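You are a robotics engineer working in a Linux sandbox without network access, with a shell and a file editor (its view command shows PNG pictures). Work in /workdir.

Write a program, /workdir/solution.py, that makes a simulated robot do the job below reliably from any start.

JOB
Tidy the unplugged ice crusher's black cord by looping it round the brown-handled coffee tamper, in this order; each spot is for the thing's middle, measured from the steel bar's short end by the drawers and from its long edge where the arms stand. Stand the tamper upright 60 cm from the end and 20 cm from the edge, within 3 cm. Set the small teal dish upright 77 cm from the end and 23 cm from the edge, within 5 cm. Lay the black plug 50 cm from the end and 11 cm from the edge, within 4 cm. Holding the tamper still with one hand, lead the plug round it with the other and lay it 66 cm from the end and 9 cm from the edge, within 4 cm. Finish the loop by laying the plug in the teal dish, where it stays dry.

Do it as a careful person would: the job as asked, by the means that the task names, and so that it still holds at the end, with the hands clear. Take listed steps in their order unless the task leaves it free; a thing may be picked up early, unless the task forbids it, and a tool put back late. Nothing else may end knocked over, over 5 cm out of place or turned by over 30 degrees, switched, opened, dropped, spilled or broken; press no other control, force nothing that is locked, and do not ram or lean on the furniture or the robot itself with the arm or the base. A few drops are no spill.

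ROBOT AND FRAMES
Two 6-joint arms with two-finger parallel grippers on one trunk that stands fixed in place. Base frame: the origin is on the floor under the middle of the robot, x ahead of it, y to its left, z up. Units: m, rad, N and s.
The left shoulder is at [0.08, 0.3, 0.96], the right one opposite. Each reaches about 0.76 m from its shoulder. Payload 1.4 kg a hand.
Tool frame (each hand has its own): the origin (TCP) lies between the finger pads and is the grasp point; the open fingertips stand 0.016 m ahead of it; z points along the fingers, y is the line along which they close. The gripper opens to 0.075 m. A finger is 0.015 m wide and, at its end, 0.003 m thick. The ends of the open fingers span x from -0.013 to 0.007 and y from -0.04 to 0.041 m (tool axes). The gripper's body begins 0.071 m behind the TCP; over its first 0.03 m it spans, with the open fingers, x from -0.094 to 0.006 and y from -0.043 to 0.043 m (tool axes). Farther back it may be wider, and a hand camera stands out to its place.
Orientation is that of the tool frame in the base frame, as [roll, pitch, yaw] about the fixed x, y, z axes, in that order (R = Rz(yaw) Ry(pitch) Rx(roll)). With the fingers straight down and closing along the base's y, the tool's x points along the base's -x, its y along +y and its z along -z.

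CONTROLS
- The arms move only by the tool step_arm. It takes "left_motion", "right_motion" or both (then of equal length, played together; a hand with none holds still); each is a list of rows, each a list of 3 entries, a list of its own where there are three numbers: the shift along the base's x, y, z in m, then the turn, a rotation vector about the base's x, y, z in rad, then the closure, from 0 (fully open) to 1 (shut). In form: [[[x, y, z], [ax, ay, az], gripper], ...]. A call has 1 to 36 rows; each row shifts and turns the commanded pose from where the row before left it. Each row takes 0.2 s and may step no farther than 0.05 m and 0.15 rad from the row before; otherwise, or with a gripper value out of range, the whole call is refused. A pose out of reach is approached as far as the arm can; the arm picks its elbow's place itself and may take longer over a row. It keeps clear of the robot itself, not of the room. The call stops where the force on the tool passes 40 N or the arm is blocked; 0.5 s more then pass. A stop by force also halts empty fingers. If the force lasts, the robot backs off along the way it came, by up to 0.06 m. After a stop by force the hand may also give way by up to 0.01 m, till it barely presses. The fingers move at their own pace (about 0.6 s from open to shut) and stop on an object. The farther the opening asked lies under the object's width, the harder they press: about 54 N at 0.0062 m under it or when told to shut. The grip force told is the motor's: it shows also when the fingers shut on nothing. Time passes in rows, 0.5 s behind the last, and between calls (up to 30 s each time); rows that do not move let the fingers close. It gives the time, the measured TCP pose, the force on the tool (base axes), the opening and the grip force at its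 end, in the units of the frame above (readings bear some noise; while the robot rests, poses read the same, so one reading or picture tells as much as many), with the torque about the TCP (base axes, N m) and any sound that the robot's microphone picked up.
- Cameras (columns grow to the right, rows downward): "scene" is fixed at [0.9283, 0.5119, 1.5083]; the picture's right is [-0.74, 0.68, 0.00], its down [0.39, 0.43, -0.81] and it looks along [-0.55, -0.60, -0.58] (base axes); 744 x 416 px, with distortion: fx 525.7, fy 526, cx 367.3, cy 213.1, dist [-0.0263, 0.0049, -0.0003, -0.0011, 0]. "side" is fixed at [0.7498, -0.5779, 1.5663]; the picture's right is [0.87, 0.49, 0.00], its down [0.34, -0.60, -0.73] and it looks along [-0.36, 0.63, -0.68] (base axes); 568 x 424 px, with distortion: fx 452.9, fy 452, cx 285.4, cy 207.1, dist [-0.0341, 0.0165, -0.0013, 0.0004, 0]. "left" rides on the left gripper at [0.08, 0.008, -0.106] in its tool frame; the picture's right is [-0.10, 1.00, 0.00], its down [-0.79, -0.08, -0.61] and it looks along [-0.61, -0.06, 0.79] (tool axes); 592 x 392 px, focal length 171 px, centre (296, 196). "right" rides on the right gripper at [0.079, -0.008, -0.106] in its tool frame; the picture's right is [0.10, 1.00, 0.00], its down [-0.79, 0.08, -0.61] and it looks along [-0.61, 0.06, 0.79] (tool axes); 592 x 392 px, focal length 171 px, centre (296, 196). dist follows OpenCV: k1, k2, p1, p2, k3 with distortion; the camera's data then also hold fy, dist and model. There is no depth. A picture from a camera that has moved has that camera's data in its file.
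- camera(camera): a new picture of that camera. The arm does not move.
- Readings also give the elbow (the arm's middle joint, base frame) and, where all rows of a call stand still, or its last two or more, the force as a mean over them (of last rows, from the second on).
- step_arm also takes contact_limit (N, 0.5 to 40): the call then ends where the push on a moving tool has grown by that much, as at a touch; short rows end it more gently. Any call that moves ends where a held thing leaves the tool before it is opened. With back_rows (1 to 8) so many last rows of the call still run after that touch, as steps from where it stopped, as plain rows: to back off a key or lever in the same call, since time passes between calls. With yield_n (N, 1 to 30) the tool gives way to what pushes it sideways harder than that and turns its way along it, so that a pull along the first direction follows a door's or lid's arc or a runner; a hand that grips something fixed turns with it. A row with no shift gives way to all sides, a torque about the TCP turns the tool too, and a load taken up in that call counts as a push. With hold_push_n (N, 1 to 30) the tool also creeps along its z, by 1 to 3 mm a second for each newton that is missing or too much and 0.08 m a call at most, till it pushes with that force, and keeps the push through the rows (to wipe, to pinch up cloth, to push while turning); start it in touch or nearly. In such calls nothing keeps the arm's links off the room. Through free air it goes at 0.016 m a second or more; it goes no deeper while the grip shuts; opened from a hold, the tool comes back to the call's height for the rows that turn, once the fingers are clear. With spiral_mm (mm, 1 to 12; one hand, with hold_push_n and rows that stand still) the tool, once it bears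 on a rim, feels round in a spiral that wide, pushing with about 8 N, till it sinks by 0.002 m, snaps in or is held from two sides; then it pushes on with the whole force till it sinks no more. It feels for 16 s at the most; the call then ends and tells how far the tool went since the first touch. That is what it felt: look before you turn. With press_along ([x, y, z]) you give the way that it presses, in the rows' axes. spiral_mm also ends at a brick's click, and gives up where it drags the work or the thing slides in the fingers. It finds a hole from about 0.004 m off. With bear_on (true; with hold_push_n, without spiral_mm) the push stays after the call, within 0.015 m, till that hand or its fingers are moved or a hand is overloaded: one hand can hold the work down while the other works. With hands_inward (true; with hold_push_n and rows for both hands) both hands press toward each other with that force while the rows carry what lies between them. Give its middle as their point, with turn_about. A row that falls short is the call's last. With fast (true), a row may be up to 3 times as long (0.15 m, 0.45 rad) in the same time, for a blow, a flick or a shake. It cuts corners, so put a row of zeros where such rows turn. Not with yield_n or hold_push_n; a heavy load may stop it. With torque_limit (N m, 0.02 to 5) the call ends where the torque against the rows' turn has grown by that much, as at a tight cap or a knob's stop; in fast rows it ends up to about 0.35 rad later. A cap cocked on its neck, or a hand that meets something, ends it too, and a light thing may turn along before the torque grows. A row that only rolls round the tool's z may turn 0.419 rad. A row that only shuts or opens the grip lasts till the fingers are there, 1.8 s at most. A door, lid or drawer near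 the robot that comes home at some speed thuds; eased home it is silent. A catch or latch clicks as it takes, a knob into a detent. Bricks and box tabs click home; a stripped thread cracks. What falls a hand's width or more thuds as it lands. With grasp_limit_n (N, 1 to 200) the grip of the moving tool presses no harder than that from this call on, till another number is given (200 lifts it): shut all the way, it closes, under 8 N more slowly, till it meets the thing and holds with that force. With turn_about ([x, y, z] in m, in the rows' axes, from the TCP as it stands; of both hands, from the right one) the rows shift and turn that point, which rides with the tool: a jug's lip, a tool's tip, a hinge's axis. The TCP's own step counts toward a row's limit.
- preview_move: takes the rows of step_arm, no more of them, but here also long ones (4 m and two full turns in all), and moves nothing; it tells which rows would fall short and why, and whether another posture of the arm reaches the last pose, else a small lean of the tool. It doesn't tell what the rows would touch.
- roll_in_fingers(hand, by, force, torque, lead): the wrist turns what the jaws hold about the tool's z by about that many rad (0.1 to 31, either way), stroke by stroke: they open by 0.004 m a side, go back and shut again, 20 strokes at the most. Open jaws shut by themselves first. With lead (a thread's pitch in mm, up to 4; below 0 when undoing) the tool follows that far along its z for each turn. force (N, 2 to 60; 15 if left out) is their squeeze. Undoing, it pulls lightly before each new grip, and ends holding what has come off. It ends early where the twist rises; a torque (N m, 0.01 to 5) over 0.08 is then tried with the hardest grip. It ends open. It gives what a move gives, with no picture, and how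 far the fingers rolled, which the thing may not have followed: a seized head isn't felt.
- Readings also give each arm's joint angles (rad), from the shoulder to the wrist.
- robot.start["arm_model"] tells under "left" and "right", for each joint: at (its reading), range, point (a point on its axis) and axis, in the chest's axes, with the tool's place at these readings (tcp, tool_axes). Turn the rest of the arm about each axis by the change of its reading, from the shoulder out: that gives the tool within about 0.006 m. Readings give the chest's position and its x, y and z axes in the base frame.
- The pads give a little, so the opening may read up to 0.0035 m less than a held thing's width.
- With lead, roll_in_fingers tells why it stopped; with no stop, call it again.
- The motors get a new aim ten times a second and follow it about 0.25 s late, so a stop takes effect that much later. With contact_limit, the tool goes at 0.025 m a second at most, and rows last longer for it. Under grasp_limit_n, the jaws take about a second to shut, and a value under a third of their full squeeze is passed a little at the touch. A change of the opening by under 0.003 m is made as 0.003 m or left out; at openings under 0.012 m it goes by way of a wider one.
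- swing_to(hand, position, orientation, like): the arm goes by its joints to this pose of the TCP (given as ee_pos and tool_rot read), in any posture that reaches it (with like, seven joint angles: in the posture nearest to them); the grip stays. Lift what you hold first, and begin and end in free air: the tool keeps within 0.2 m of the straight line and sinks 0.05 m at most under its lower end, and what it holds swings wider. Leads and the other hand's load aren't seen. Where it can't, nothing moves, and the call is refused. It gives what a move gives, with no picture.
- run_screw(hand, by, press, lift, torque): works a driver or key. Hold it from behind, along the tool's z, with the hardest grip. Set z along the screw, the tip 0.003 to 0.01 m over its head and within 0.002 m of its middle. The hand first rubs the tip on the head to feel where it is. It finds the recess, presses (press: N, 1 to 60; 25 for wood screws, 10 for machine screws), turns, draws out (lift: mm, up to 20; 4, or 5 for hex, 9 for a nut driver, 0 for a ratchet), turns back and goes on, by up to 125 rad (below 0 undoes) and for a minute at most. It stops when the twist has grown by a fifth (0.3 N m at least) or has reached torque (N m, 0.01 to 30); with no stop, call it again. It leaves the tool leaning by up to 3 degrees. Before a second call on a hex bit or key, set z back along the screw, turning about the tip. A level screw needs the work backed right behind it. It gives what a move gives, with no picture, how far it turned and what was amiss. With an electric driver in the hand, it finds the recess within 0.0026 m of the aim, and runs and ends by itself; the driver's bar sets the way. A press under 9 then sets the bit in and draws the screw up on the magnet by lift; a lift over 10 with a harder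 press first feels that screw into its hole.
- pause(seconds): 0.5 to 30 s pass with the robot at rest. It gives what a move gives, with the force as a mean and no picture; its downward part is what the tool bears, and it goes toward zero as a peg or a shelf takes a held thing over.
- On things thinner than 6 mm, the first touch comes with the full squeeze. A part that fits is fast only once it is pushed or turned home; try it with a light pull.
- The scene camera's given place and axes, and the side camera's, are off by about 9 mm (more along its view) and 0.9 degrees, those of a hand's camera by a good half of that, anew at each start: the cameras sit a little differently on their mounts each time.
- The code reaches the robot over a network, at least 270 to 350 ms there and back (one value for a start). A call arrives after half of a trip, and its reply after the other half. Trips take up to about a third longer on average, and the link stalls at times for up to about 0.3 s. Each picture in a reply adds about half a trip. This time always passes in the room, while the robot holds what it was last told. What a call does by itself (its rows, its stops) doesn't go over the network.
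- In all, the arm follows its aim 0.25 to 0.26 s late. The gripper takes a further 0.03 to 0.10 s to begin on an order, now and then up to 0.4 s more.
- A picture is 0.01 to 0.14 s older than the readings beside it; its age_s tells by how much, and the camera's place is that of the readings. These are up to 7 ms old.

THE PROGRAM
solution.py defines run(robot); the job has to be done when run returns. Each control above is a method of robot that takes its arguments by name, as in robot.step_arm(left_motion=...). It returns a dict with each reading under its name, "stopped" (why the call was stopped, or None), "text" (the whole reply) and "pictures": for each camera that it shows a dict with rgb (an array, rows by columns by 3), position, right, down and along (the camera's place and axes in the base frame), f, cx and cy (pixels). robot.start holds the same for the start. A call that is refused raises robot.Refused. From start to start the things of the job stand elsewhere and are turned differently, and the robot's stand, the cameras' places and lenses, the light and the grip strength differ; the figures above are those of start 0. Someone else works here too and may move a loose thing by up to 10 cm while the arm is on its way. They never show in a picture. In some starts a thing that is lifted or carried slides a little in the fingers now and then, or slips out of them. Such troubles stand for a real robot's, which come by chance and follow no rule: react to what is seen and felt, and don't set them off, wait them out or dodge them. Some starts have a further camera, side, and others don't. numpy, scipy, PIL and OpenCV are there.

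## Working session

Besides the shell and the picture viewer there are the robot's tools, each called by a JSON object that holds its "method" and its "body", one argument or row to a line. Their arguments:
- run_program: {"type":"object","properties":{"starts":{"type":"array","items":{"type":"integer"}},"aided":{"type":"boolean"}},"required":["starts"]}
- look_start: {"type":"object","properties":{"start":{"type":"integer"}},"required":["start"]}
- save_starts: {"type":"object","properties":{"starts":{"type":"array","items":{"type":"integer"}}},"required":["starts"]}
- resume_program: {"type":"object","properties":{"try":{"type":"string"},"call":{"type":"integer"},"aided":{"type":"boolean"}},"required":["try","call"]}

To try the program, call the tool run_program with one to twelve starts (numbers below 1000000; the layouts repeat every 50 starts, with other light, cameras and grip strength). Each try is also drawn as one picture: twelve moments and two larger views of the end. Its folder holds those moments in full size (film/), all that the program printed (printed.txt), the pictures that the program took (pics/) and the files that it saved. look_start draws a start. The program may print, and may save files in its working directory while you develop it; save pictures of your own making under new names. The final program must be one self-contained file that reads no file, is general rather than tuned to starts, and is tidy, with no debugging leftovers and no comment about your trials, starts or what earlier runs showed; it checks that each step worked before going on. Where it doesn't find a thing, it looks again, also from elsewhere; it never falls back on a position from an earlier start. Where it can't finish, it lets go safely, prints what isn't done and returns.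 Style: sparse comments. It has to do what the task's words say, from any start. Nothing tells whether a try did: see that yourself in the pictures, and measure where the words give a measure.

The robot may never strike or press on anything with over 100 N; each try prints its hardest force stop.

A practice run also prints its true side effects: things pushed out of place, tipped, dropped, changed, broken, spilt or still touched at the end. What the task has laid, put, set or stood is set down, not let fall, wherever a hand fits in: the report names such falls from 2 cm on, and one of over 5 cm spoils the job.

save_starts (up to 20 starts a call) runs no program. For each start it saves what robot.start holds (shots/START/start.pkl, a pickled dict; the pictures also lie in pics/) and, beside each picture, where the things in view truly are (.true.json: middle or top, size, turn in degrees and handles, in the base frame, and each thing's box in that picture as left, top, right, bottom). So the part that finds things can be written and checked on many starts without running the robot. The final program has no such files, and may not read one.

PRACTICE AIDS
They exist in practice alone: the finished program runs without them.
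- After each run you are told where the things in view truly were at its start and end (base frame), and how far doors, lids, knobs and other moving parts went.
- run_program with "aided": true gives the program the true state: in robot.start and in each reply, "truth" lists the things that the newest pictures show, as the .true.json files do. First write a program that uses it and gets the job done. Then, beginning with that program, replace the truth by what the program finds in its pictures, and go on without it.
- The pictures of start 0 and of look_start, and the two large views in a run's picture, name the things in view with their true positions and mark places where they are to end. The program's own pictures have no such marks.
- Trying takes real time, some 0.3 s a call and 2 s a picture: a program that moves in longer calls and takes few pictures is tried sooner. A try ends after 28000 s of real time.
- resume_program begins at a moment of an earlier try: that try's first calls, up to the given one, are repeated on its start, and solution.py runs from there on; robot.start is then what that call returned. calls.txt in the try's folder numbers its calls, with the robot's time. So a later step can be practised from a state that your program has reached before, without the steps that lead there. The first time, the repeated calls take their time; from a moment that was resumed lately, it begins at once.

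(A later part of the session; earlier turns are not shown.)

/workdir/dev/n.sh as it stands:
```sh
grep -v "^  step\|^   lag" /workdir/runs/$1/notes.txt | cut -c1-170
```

View /workdir/view/m.png

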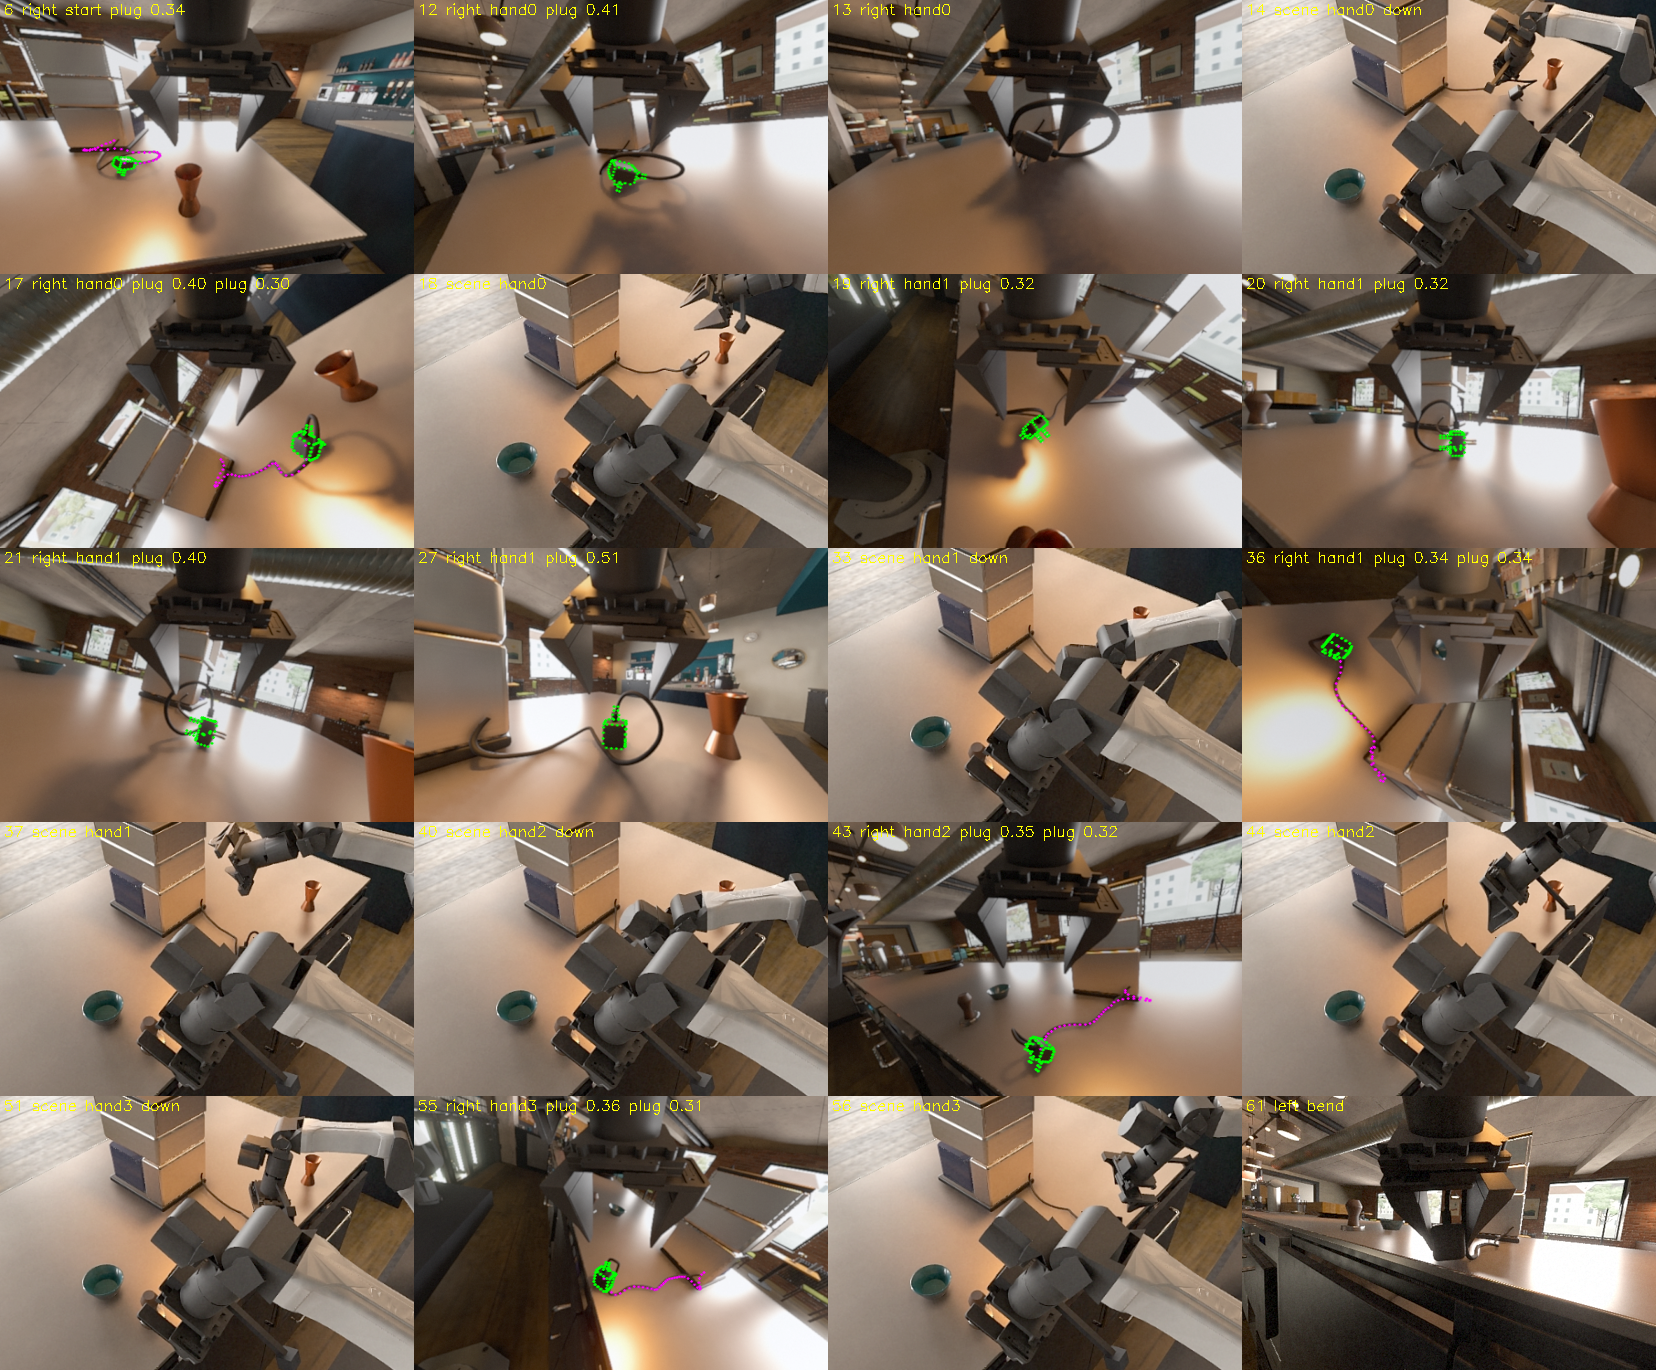

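```bash
cd /workdir && export OMP_NUM_THREADS=1 && sh dev/n.sh 024_start120 | sed -n '/== bend/,$p' | grep -v "^ \[" | cut -c1-130;  sh dev/n.sh 024_start107 | sed -n '/== bend/,/== tamper/p' | grep "^saw\|^cord" | cut -c1-130; python3 dev/saw.py 024_start107 22-26,-4,-3,-2,-1; cp view/m.png view/m2.png; python3 dev/saw.py 024_start120 31-33,-7,-6,-4,-3,-2,-1
```

```text
== bend
twists [ -6.  -6. -46. -36. -46. -36. -36.] lean [0. 0. 0. 0. 0. 0. 0.] 1.504
plan plug left 1.504 tilt 56.0 y [0.03  0.999 0.044]
saw 25 plug 0.57 [ 66 737] was [ 64 738] -5 err [ 3. -3.]
poke [[-10. -10. -10. -10. -10. -10. -10. -10. -10. -10. -10. -10. -10.]
 0.07 ]
over 0.014
lag [0.034 0.036 0.009] [-0.031 -0.005 -0.008] None
saw 30 plug 0.43 [ 89 578] was [ 90 578] -38 err [4. 5.]
saw 32 plug 0.41 [ 87 571] was [ 89 578] -54 err [ 2. -2.]
cord 0.37 -148 plug -54
saw 32 plug 0.37 [ 87 571] was None -152 err [ 2. -2.]
bend [ 87 571] th -152 true [ 85 578  20]
== tamper
plan tamper left 0.125 tilt 66.0 y [0.559 0.829 0.   ]
saw 34 tamper 0.46 [218 861] was [215 866]  err [ 4. -1.]
saw 37 tamper 0.5 [204 595] was [202 597]  err [ 5. -3.]
== dish
plan dish left 0.025 tilt 27.0 y [-0.772  0.446 -0.454]
saw 38 dish 0.36 [ 177 1011] was [ 181 1012]  err [-1. -2.]
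saw 41 dish 0.41 [234 780] was [226 778]  err [ 8. -0.]
== S3
twists [-152. -152.  -72.  -52.  -52.] lean [0. 0. 0. 0. 0.] 0.602
plan plug right 0.602 tilt 36.0 y [0.868 0.489 0.083]
saw 42 plug 0.48 [ 85 572] was [ 87 571] -162 err [-1. -1.]
saw 45 plug 0.32 [139 498] was [114 495] -68 err [ 1. -1.]
S3 [139 498] th -68 true [138 504  20]
== S4
saw 48 plug 0.4 [139 498] was [139 498] -49 err [-1.  0.]
cord 0.49 -68 plug -49
saw 48 plug 0.4 [139 498] was None -49 err [-1.  0.]
hold gap 0.038 [ 0.382 -0.858 -0.342]
hold gap 0.045 [ 0.382 -0.858 -0.342]
hold gap 0.043 [ 0.382 -0.858 -0.342]
plan tamper left 2.507 tilt 70.0 y [0.914 0.407 0.   ]
saw 49 tamper 0.48 [203 599] was [204 595]  err [4. 1.]
aim [0.078 0.664]
twists [-49. -49. -49. -29. -29. -29.] lean [0. 0. 0. 0. 0. 0.] 2.148
plan plug right 2.148 tilt 52.0 y [0.352 0.915 0.197]
saw 51 plug 0.39 [130 504] was [139 498] -32 err [-10.   6.]
saw 54 plug 0.25 [109 642] was [ 81 666] -70 err [-2.  3.]
saw 55 plug 0.32 [112 639] was [ 81 666] -61 err [1. 0.]
S4 [112 639] th -61 true [111 644  16]
way fails
way fails
saw 19 plug 0.48 [ 94 725] was [ 97 731] -70 err [4. 1.]
saw 24 plug 0.5 [ 76 569] was [ 91 578] -38 err [11. -3.]
saw 26 plug 0.52 [ 68 572] was [ 76 569] -40 err [ 3. -0.]
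cord 0.62 -44 plug -40
saw 26 plug 0.52 [ 68 572] was None -40 err [ 3. -0.]Traceback (most recent call last):
  File "/workdir/dev/saw.py", line 4, in <module>
    ks=[k for p in sys.argv[2].split(',') for k in (range(int(p.split('-')[0]),int(p.split('-')[1])+1) if '-' in p else [int(p)%len(L)]) if k<len(L)]
                                                          ~~~^^^^^^^^^^^^^^^^^
ValueError: invalid literal for int() with base 10: ''
Traceback (most recent call last):
  File "/workdir/dev/saw.py", line 4, in <module>
    ks=[k for p in sys.argv[2].split(',') for k in (range(int(p.split('-')[0]),int(p.split('-')[1])+1) if '-' in p else [int(p)%len(L)]) if k<len(L)]
                                                          ~~~^^^^^^^^^^^^^^^^^
ValueError: invalid literal for int() with base 10: ''
```

View /workdir/view/m.png

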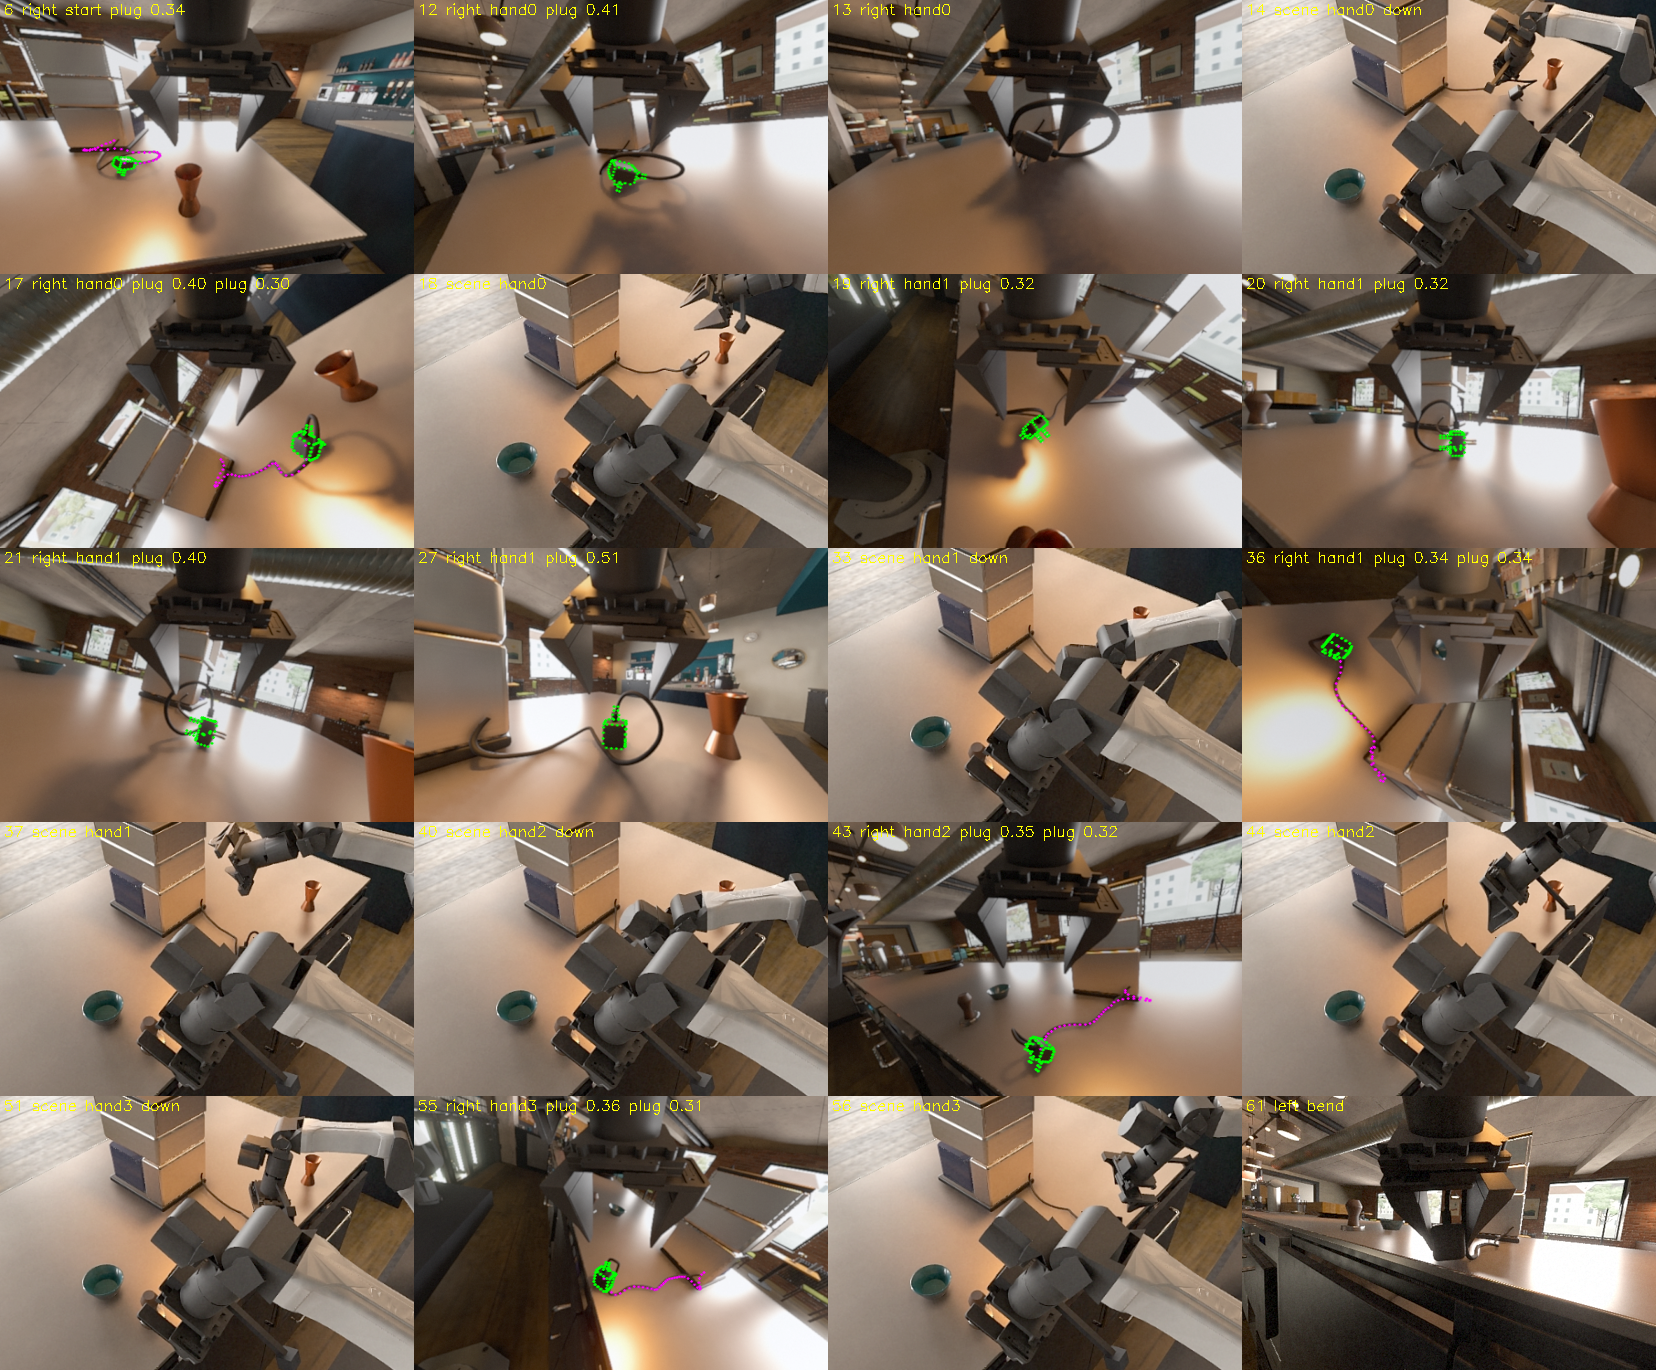

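View /workdir/view/m2.png

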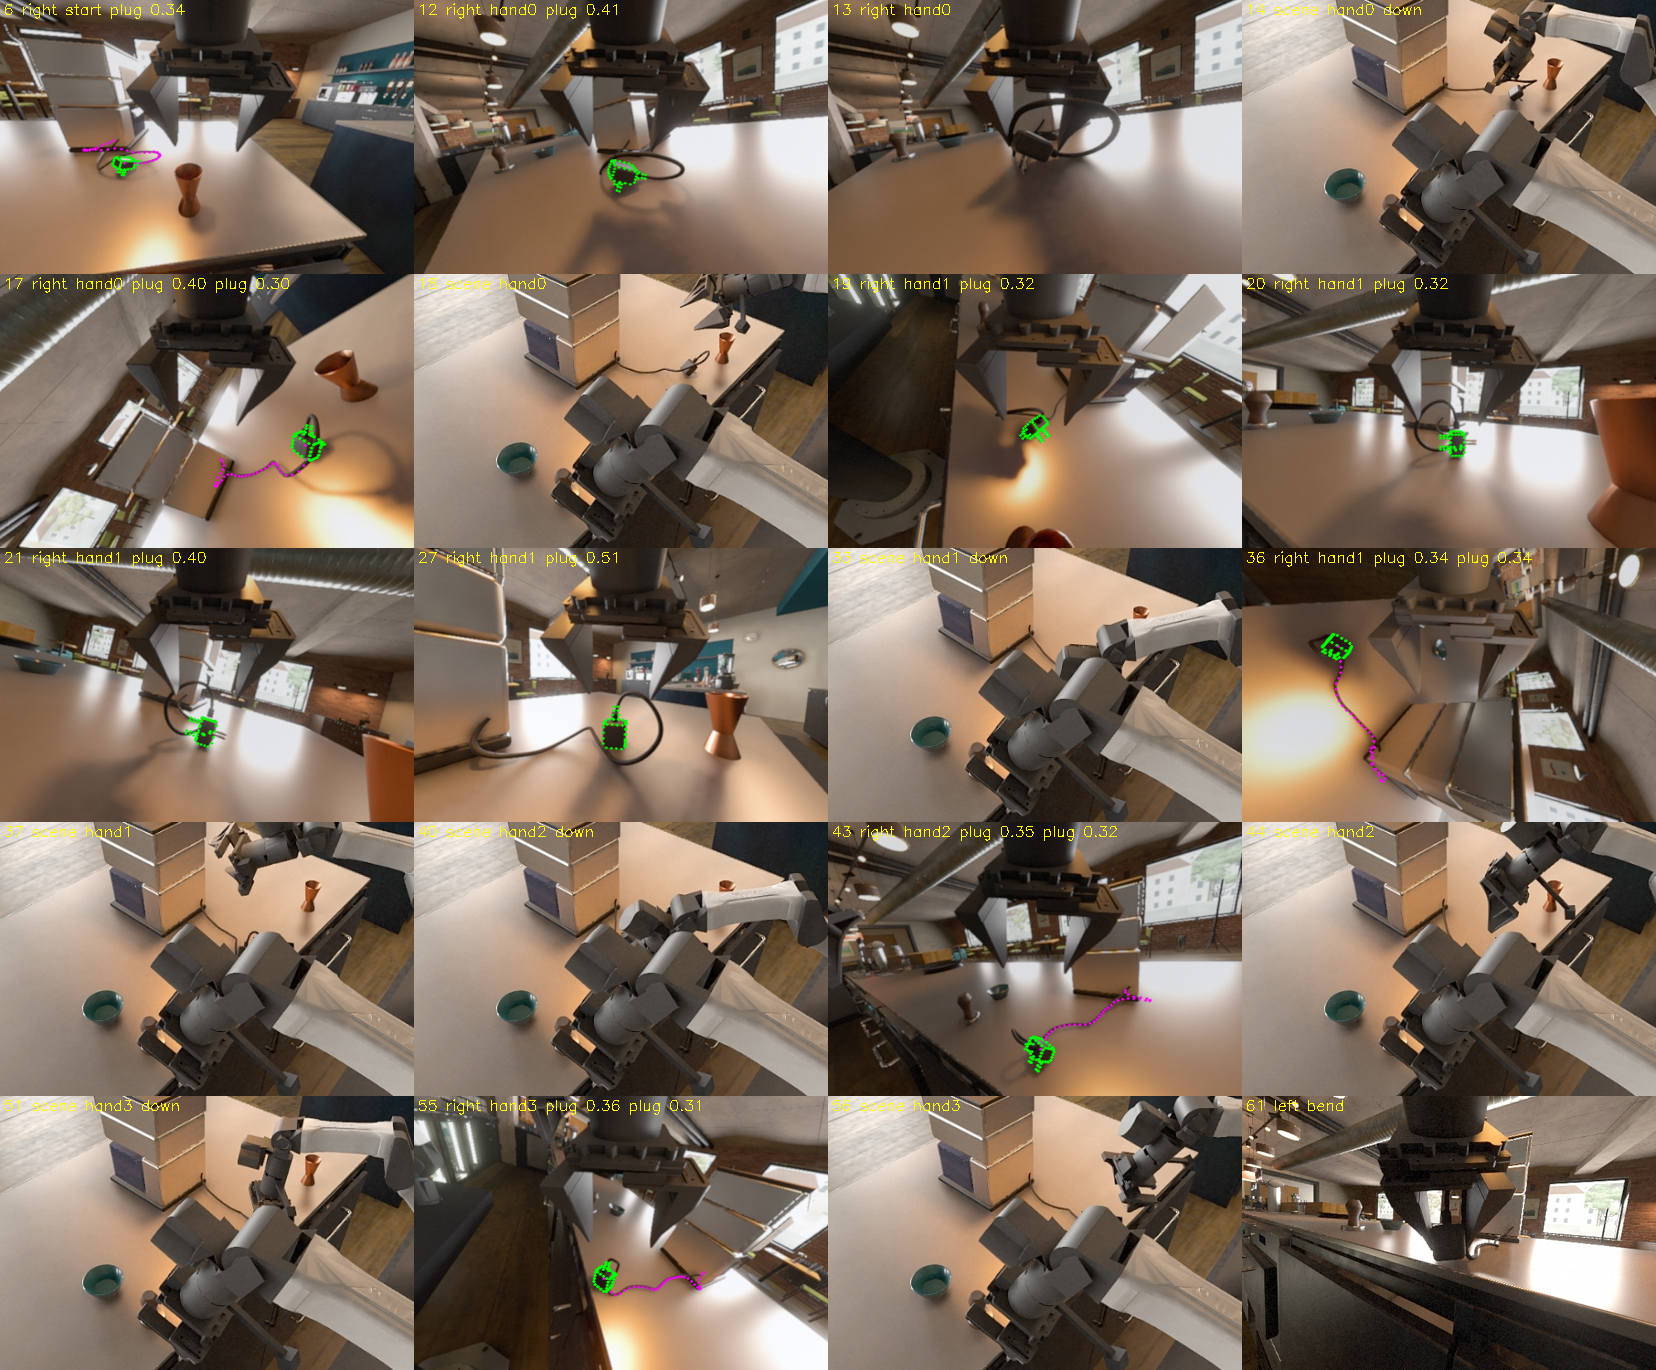

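```bash
cd /workdir && export OMP_NUM_THREADS=1 && sed -i "s/if '-' in p else/if '-' in p[1:] else/" dev/saw.py && SC=.7 python3 dev/saw.py 024_start107 21-26,-2,-1 4 && cp view/m.png view/m2.png && SC=.7 python3 dev/saw.py 024_start120 27,28,32,48,52,53,55,56 4 && python3 -c "
import cv2,numpy as np
cv2.imwrite('view/m.png',np.vstack([cv2.imread('view/m2.png'),cv2.imread('view/m.png')]))"; sh dev/n.sh 024_start107 | grep -A5 "^poke"
```

```text
poke [[30. 30. 30. 30. 20. 10.  0.  0.  0.  0.  0.  0.  0.]
 [33. 36. 36. 27. 24. 21. 21. 21. 21. 21. 21. 21. 21.]] [0.005 0.02  0.021 0.028 0.035 0.036 0.032 0.031 0.033 0.053 0.048 0.044
 0.028]
over 0.051
lag [-0.     0.004  0.001] [-0.015  0.001 -0.005] None
saw 24 plug 0.5 [ 76 569] was [ 91 578] -38 err [11. -3.]
```

View /workdir/view/m.png

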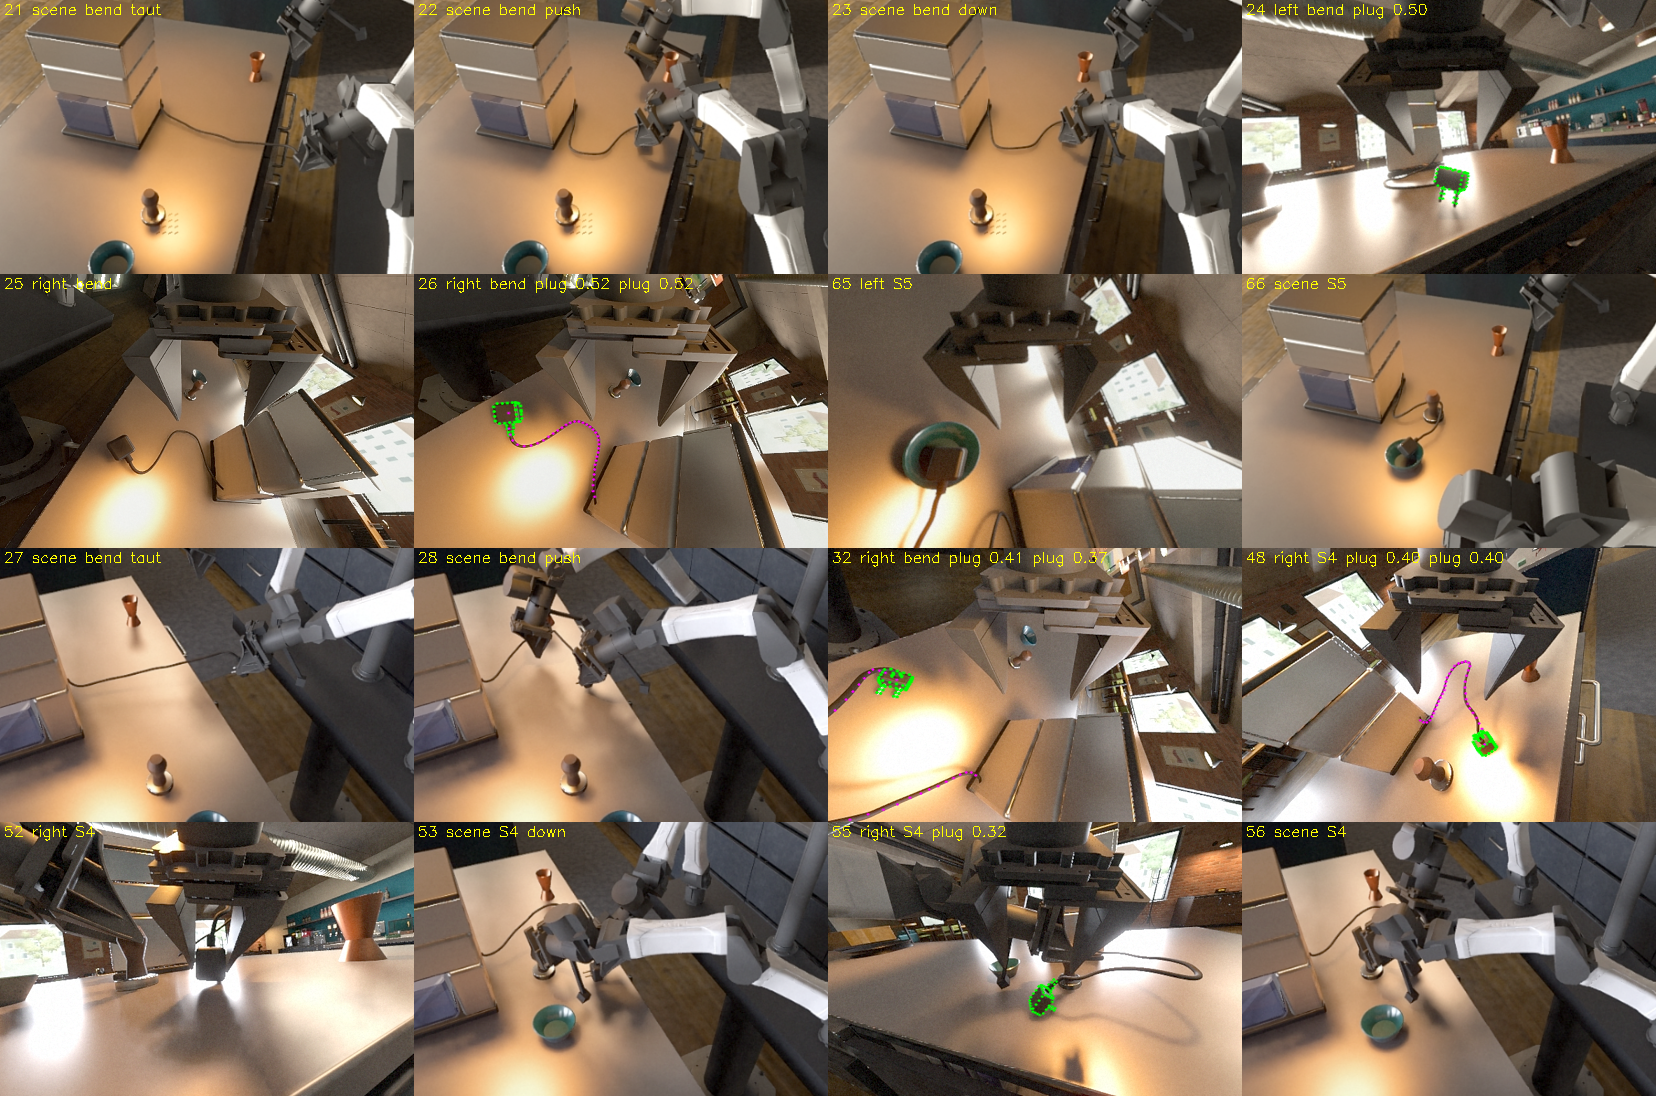

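```bash
cd /workdir; ls; wc -l src/*.py dev/devlog.py; cat build.sh; cat src/a_head.py src/b_world.py
```

```text
build.sh
dev
pics
runs
shots
solution.py
src
src_v1
src_v2
src_v3
start0
summ.py
view
   75 src/a_head.py
   95 src/b_world.py
  111 src/c_arm.py
  390 src/d_plan.py
  160 src/e_view.py
  394 src/f_eyes.py
  349 src/g_job.py
   33 dev/devlog.py
 1607 total
cat src/a_head.py dev/devlog.py src/b_world.py src/c_arm.py src/d_plan.py src/e_view.py src/f_eyes.py src/g_job.py > solution.py
"""Loop the ice crusher's cord round the tamper and lay its plug in the dish."""
import copy
from dataclasses import dataclass, field

import cv2
import numpy as np
from scipy import ndimage
from scipy.spatial import distance
from scipy.spatial.transform import Rotation

TOP = 0.9
UP = np.array([0.0, 0.0, 1.0])
OPEN = 0.075
SIDES = ("left", "right")

# Spots as (from the long edge, from the short end).
TAMPER_SPOT, DISH_SPOT = (0.20, 0.60), (0.23, 0.77)
FIRST_SPOT, SECOND_SPOT = (0.11, 0.50), (0.09, 0.66)
# The bar's fronts stand 2 cm proud of its top; spots are measured from between the two.
PROUD = 0.015


class Trouble(Exception):
    pass


class Slipped(Trouble):
    pass


class Displaced(Trouble):
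    pass


def unit(v):
    return v / np.maximum(np.linalg.norm(v, axis=-1, keepdims=True), 1e-9)


def wrap(angle):
    return (angle + np.pi) % (2 * np.pi) - np.pi


def turn(vector):
    vector = np.asarray(vector, float)
    return Rotation.from_rotvec(vector.reshape(-1, 3)).as_matrix().reshape(vector.shape + (3,))


def yawed(angle):
    return turn(np.multiply.outer(angle, UP))


def heading(angle):
    return np.stack([np.cos(angle), np.sin(angle), np.zeros_like(angle)], -1)


def apply(R, v):
    return np.einsum("...ij,...j->...i", R, v)


def pointing(azimuth, tilt):
    """Tool axes with the fingers tilted from straight down toward an azimuth, closing level."""
    return yawed(azimuth) @ turn(np.multiply.outer(tilt, [0, -1, 0])) @ np.diag([-1.0, 1, -1])


def bearing(v):
    return np.arctan2(v[..., 1], v[..., 0])


def grid(*axes):
    return np.stack(np.meshgrid(*axes, indexing="ij"), -1).reshape(-1, len(axes))


def apart(a, b):
    return np.linalg.norm((np.asarray(a) - b)[..., :2], axis=-1)


# ---------------------------------------------------------------- what stands on the bar

# Radius and height; width in the grip, and the opening that lets go.
SIZES = {"tamper": (0.0275, 0.088, 0.036, OPEN), "dish": (0.045, 0.037, 0.004, 0.035),
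         "plug": (0.027, 0.045, 0.036, 0.06), "jigger": (0.024, 0.086, 0, 0)}
CRUSHER = np.array([0.25, 0.19, 0.32])
DISH_FLOOR = 0.007
# The cord's length, where it leaves the crusher's front, and how far from the plug's middle it ends.
CORD, OUTLET, RELIEF = 0.415, np.array([-0.01, -0.07, 0.05]), 0.031


@dataclass
class Thing:
    name: str
    at: np.ndarray
    score: float = 1.0
    middle: np.ndarray = None
    axes: np.ndarray = None
    twist: float = None

    def __post_init__(self):
        self.radius, self.height, self.held, self.release = SIZES[self.name]

    @property
    def centre(self):
        return self.at if self.middle is None else self.middle


@dataclass
class World:
    lip: float = 0.3
    end: float = None
    crusher: np.ndarray = None
    things: dict = field(default_factory=dict)
    cord: np.ndarray = None
    misses: list = field(default_factory=list)

    def spot(self, measures):
        return np.array([self.lip - PROUD + measures[0], self.end + measures[1], TOP])

    def measures(self, at):
        return (at - self.spot((0, 0)))[..., :2]

    @property
    def anchor(self):
        return self.crusher + OUTLET

    def tethered(self, at, twists):
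        """The nearest places that the cord lets the plug have at these twists."""
        out = (at + RELIEF * heading(twists) - self.anchor) * [1, 1, 0]
        bend = np.abs(twists - bearing(-out))
        reach = CORD - 0.016 - 0.022 * (bend - np.sin(bend))
        return at - unit(out) * np.maximum(apart(out, 0) - reach, 0)[:, None]

    def room(self, centres, radii, touching=(), exempt=0):
        """Distance of balls from the things; the first `exempt` balls may touch those named."""
        room = np.full(centres.shape[:-1], 0.1)
        for thing in self.things.values():
            gap = np.hypot(np.maximum(apart(centres, thing.at) - thing.radius, 0),
                           np.maximum(centres[..., 2] - thing.at[2] - thing.height, 0)) - radii
            if thing.name in touching:
                gap[..., :exempt] = 0.1
                gap += 0.01
            room = np.minimum(room, gap)
        return room if self.crusher is None else np.minimum(room, self.off_crusher(centres) - radii)

    def off_crusher(self, points):
        outside = np.abs(points - self.crusher - CRUSHER * [0.5, 0, 0.5]) - CRUSHER / 2
        return np.linalg.norm(np.maximum(outside, 0), axis=-1)

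    def sweep(self, thing, track, into=()):
        """A cost for carrying a thing's foot along this track."""
        cost = 0.0
        for other in self.things.values():
            if other.name not in (thing.name, *into):
                gap = apart(track, other.at) - thing.radius - other.radius
                gap = np.maximum(gap, track[:, 2] - other.at[2] - other.height)
                if gap.min() < min(0.004, gap[0] - 0.002, gap[-1] - 0.002):
                    return np.inf
                cost += 6 * (np.maximum(1 - gap / 0.03, 0) ** 2).mean()
        return cost

    def on_cord(self, p, R, opening):
        """A cost for grasps whose fingers would come down or close on the cord."""
        if self.cord is None or apart(self.cord[-1], self.things["plug"].at) > 0.025:
            return 0.0
        local = (self.cord[:-3] - p[:, None]) @ R
        local[..., 1] = np.abs(local[..., 1])
        outside = np.abs(local - [-0.006, 0.012 + opening / 4, -0.012]) - [0.014, opening / 4 - 0.006, 0.03]
        return 5 * np.maximum(1 - np.linalg.norm(np.maximum(outside, 0), axis=-1).min(1) / 0.014, 0) ** 2

    def wrapped(self, at):
        """The angle by which the cord goes round a place, on its side toward the short end first."""
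        return -wrap(np.diff(bearing(self.cord - at))).sum()
```

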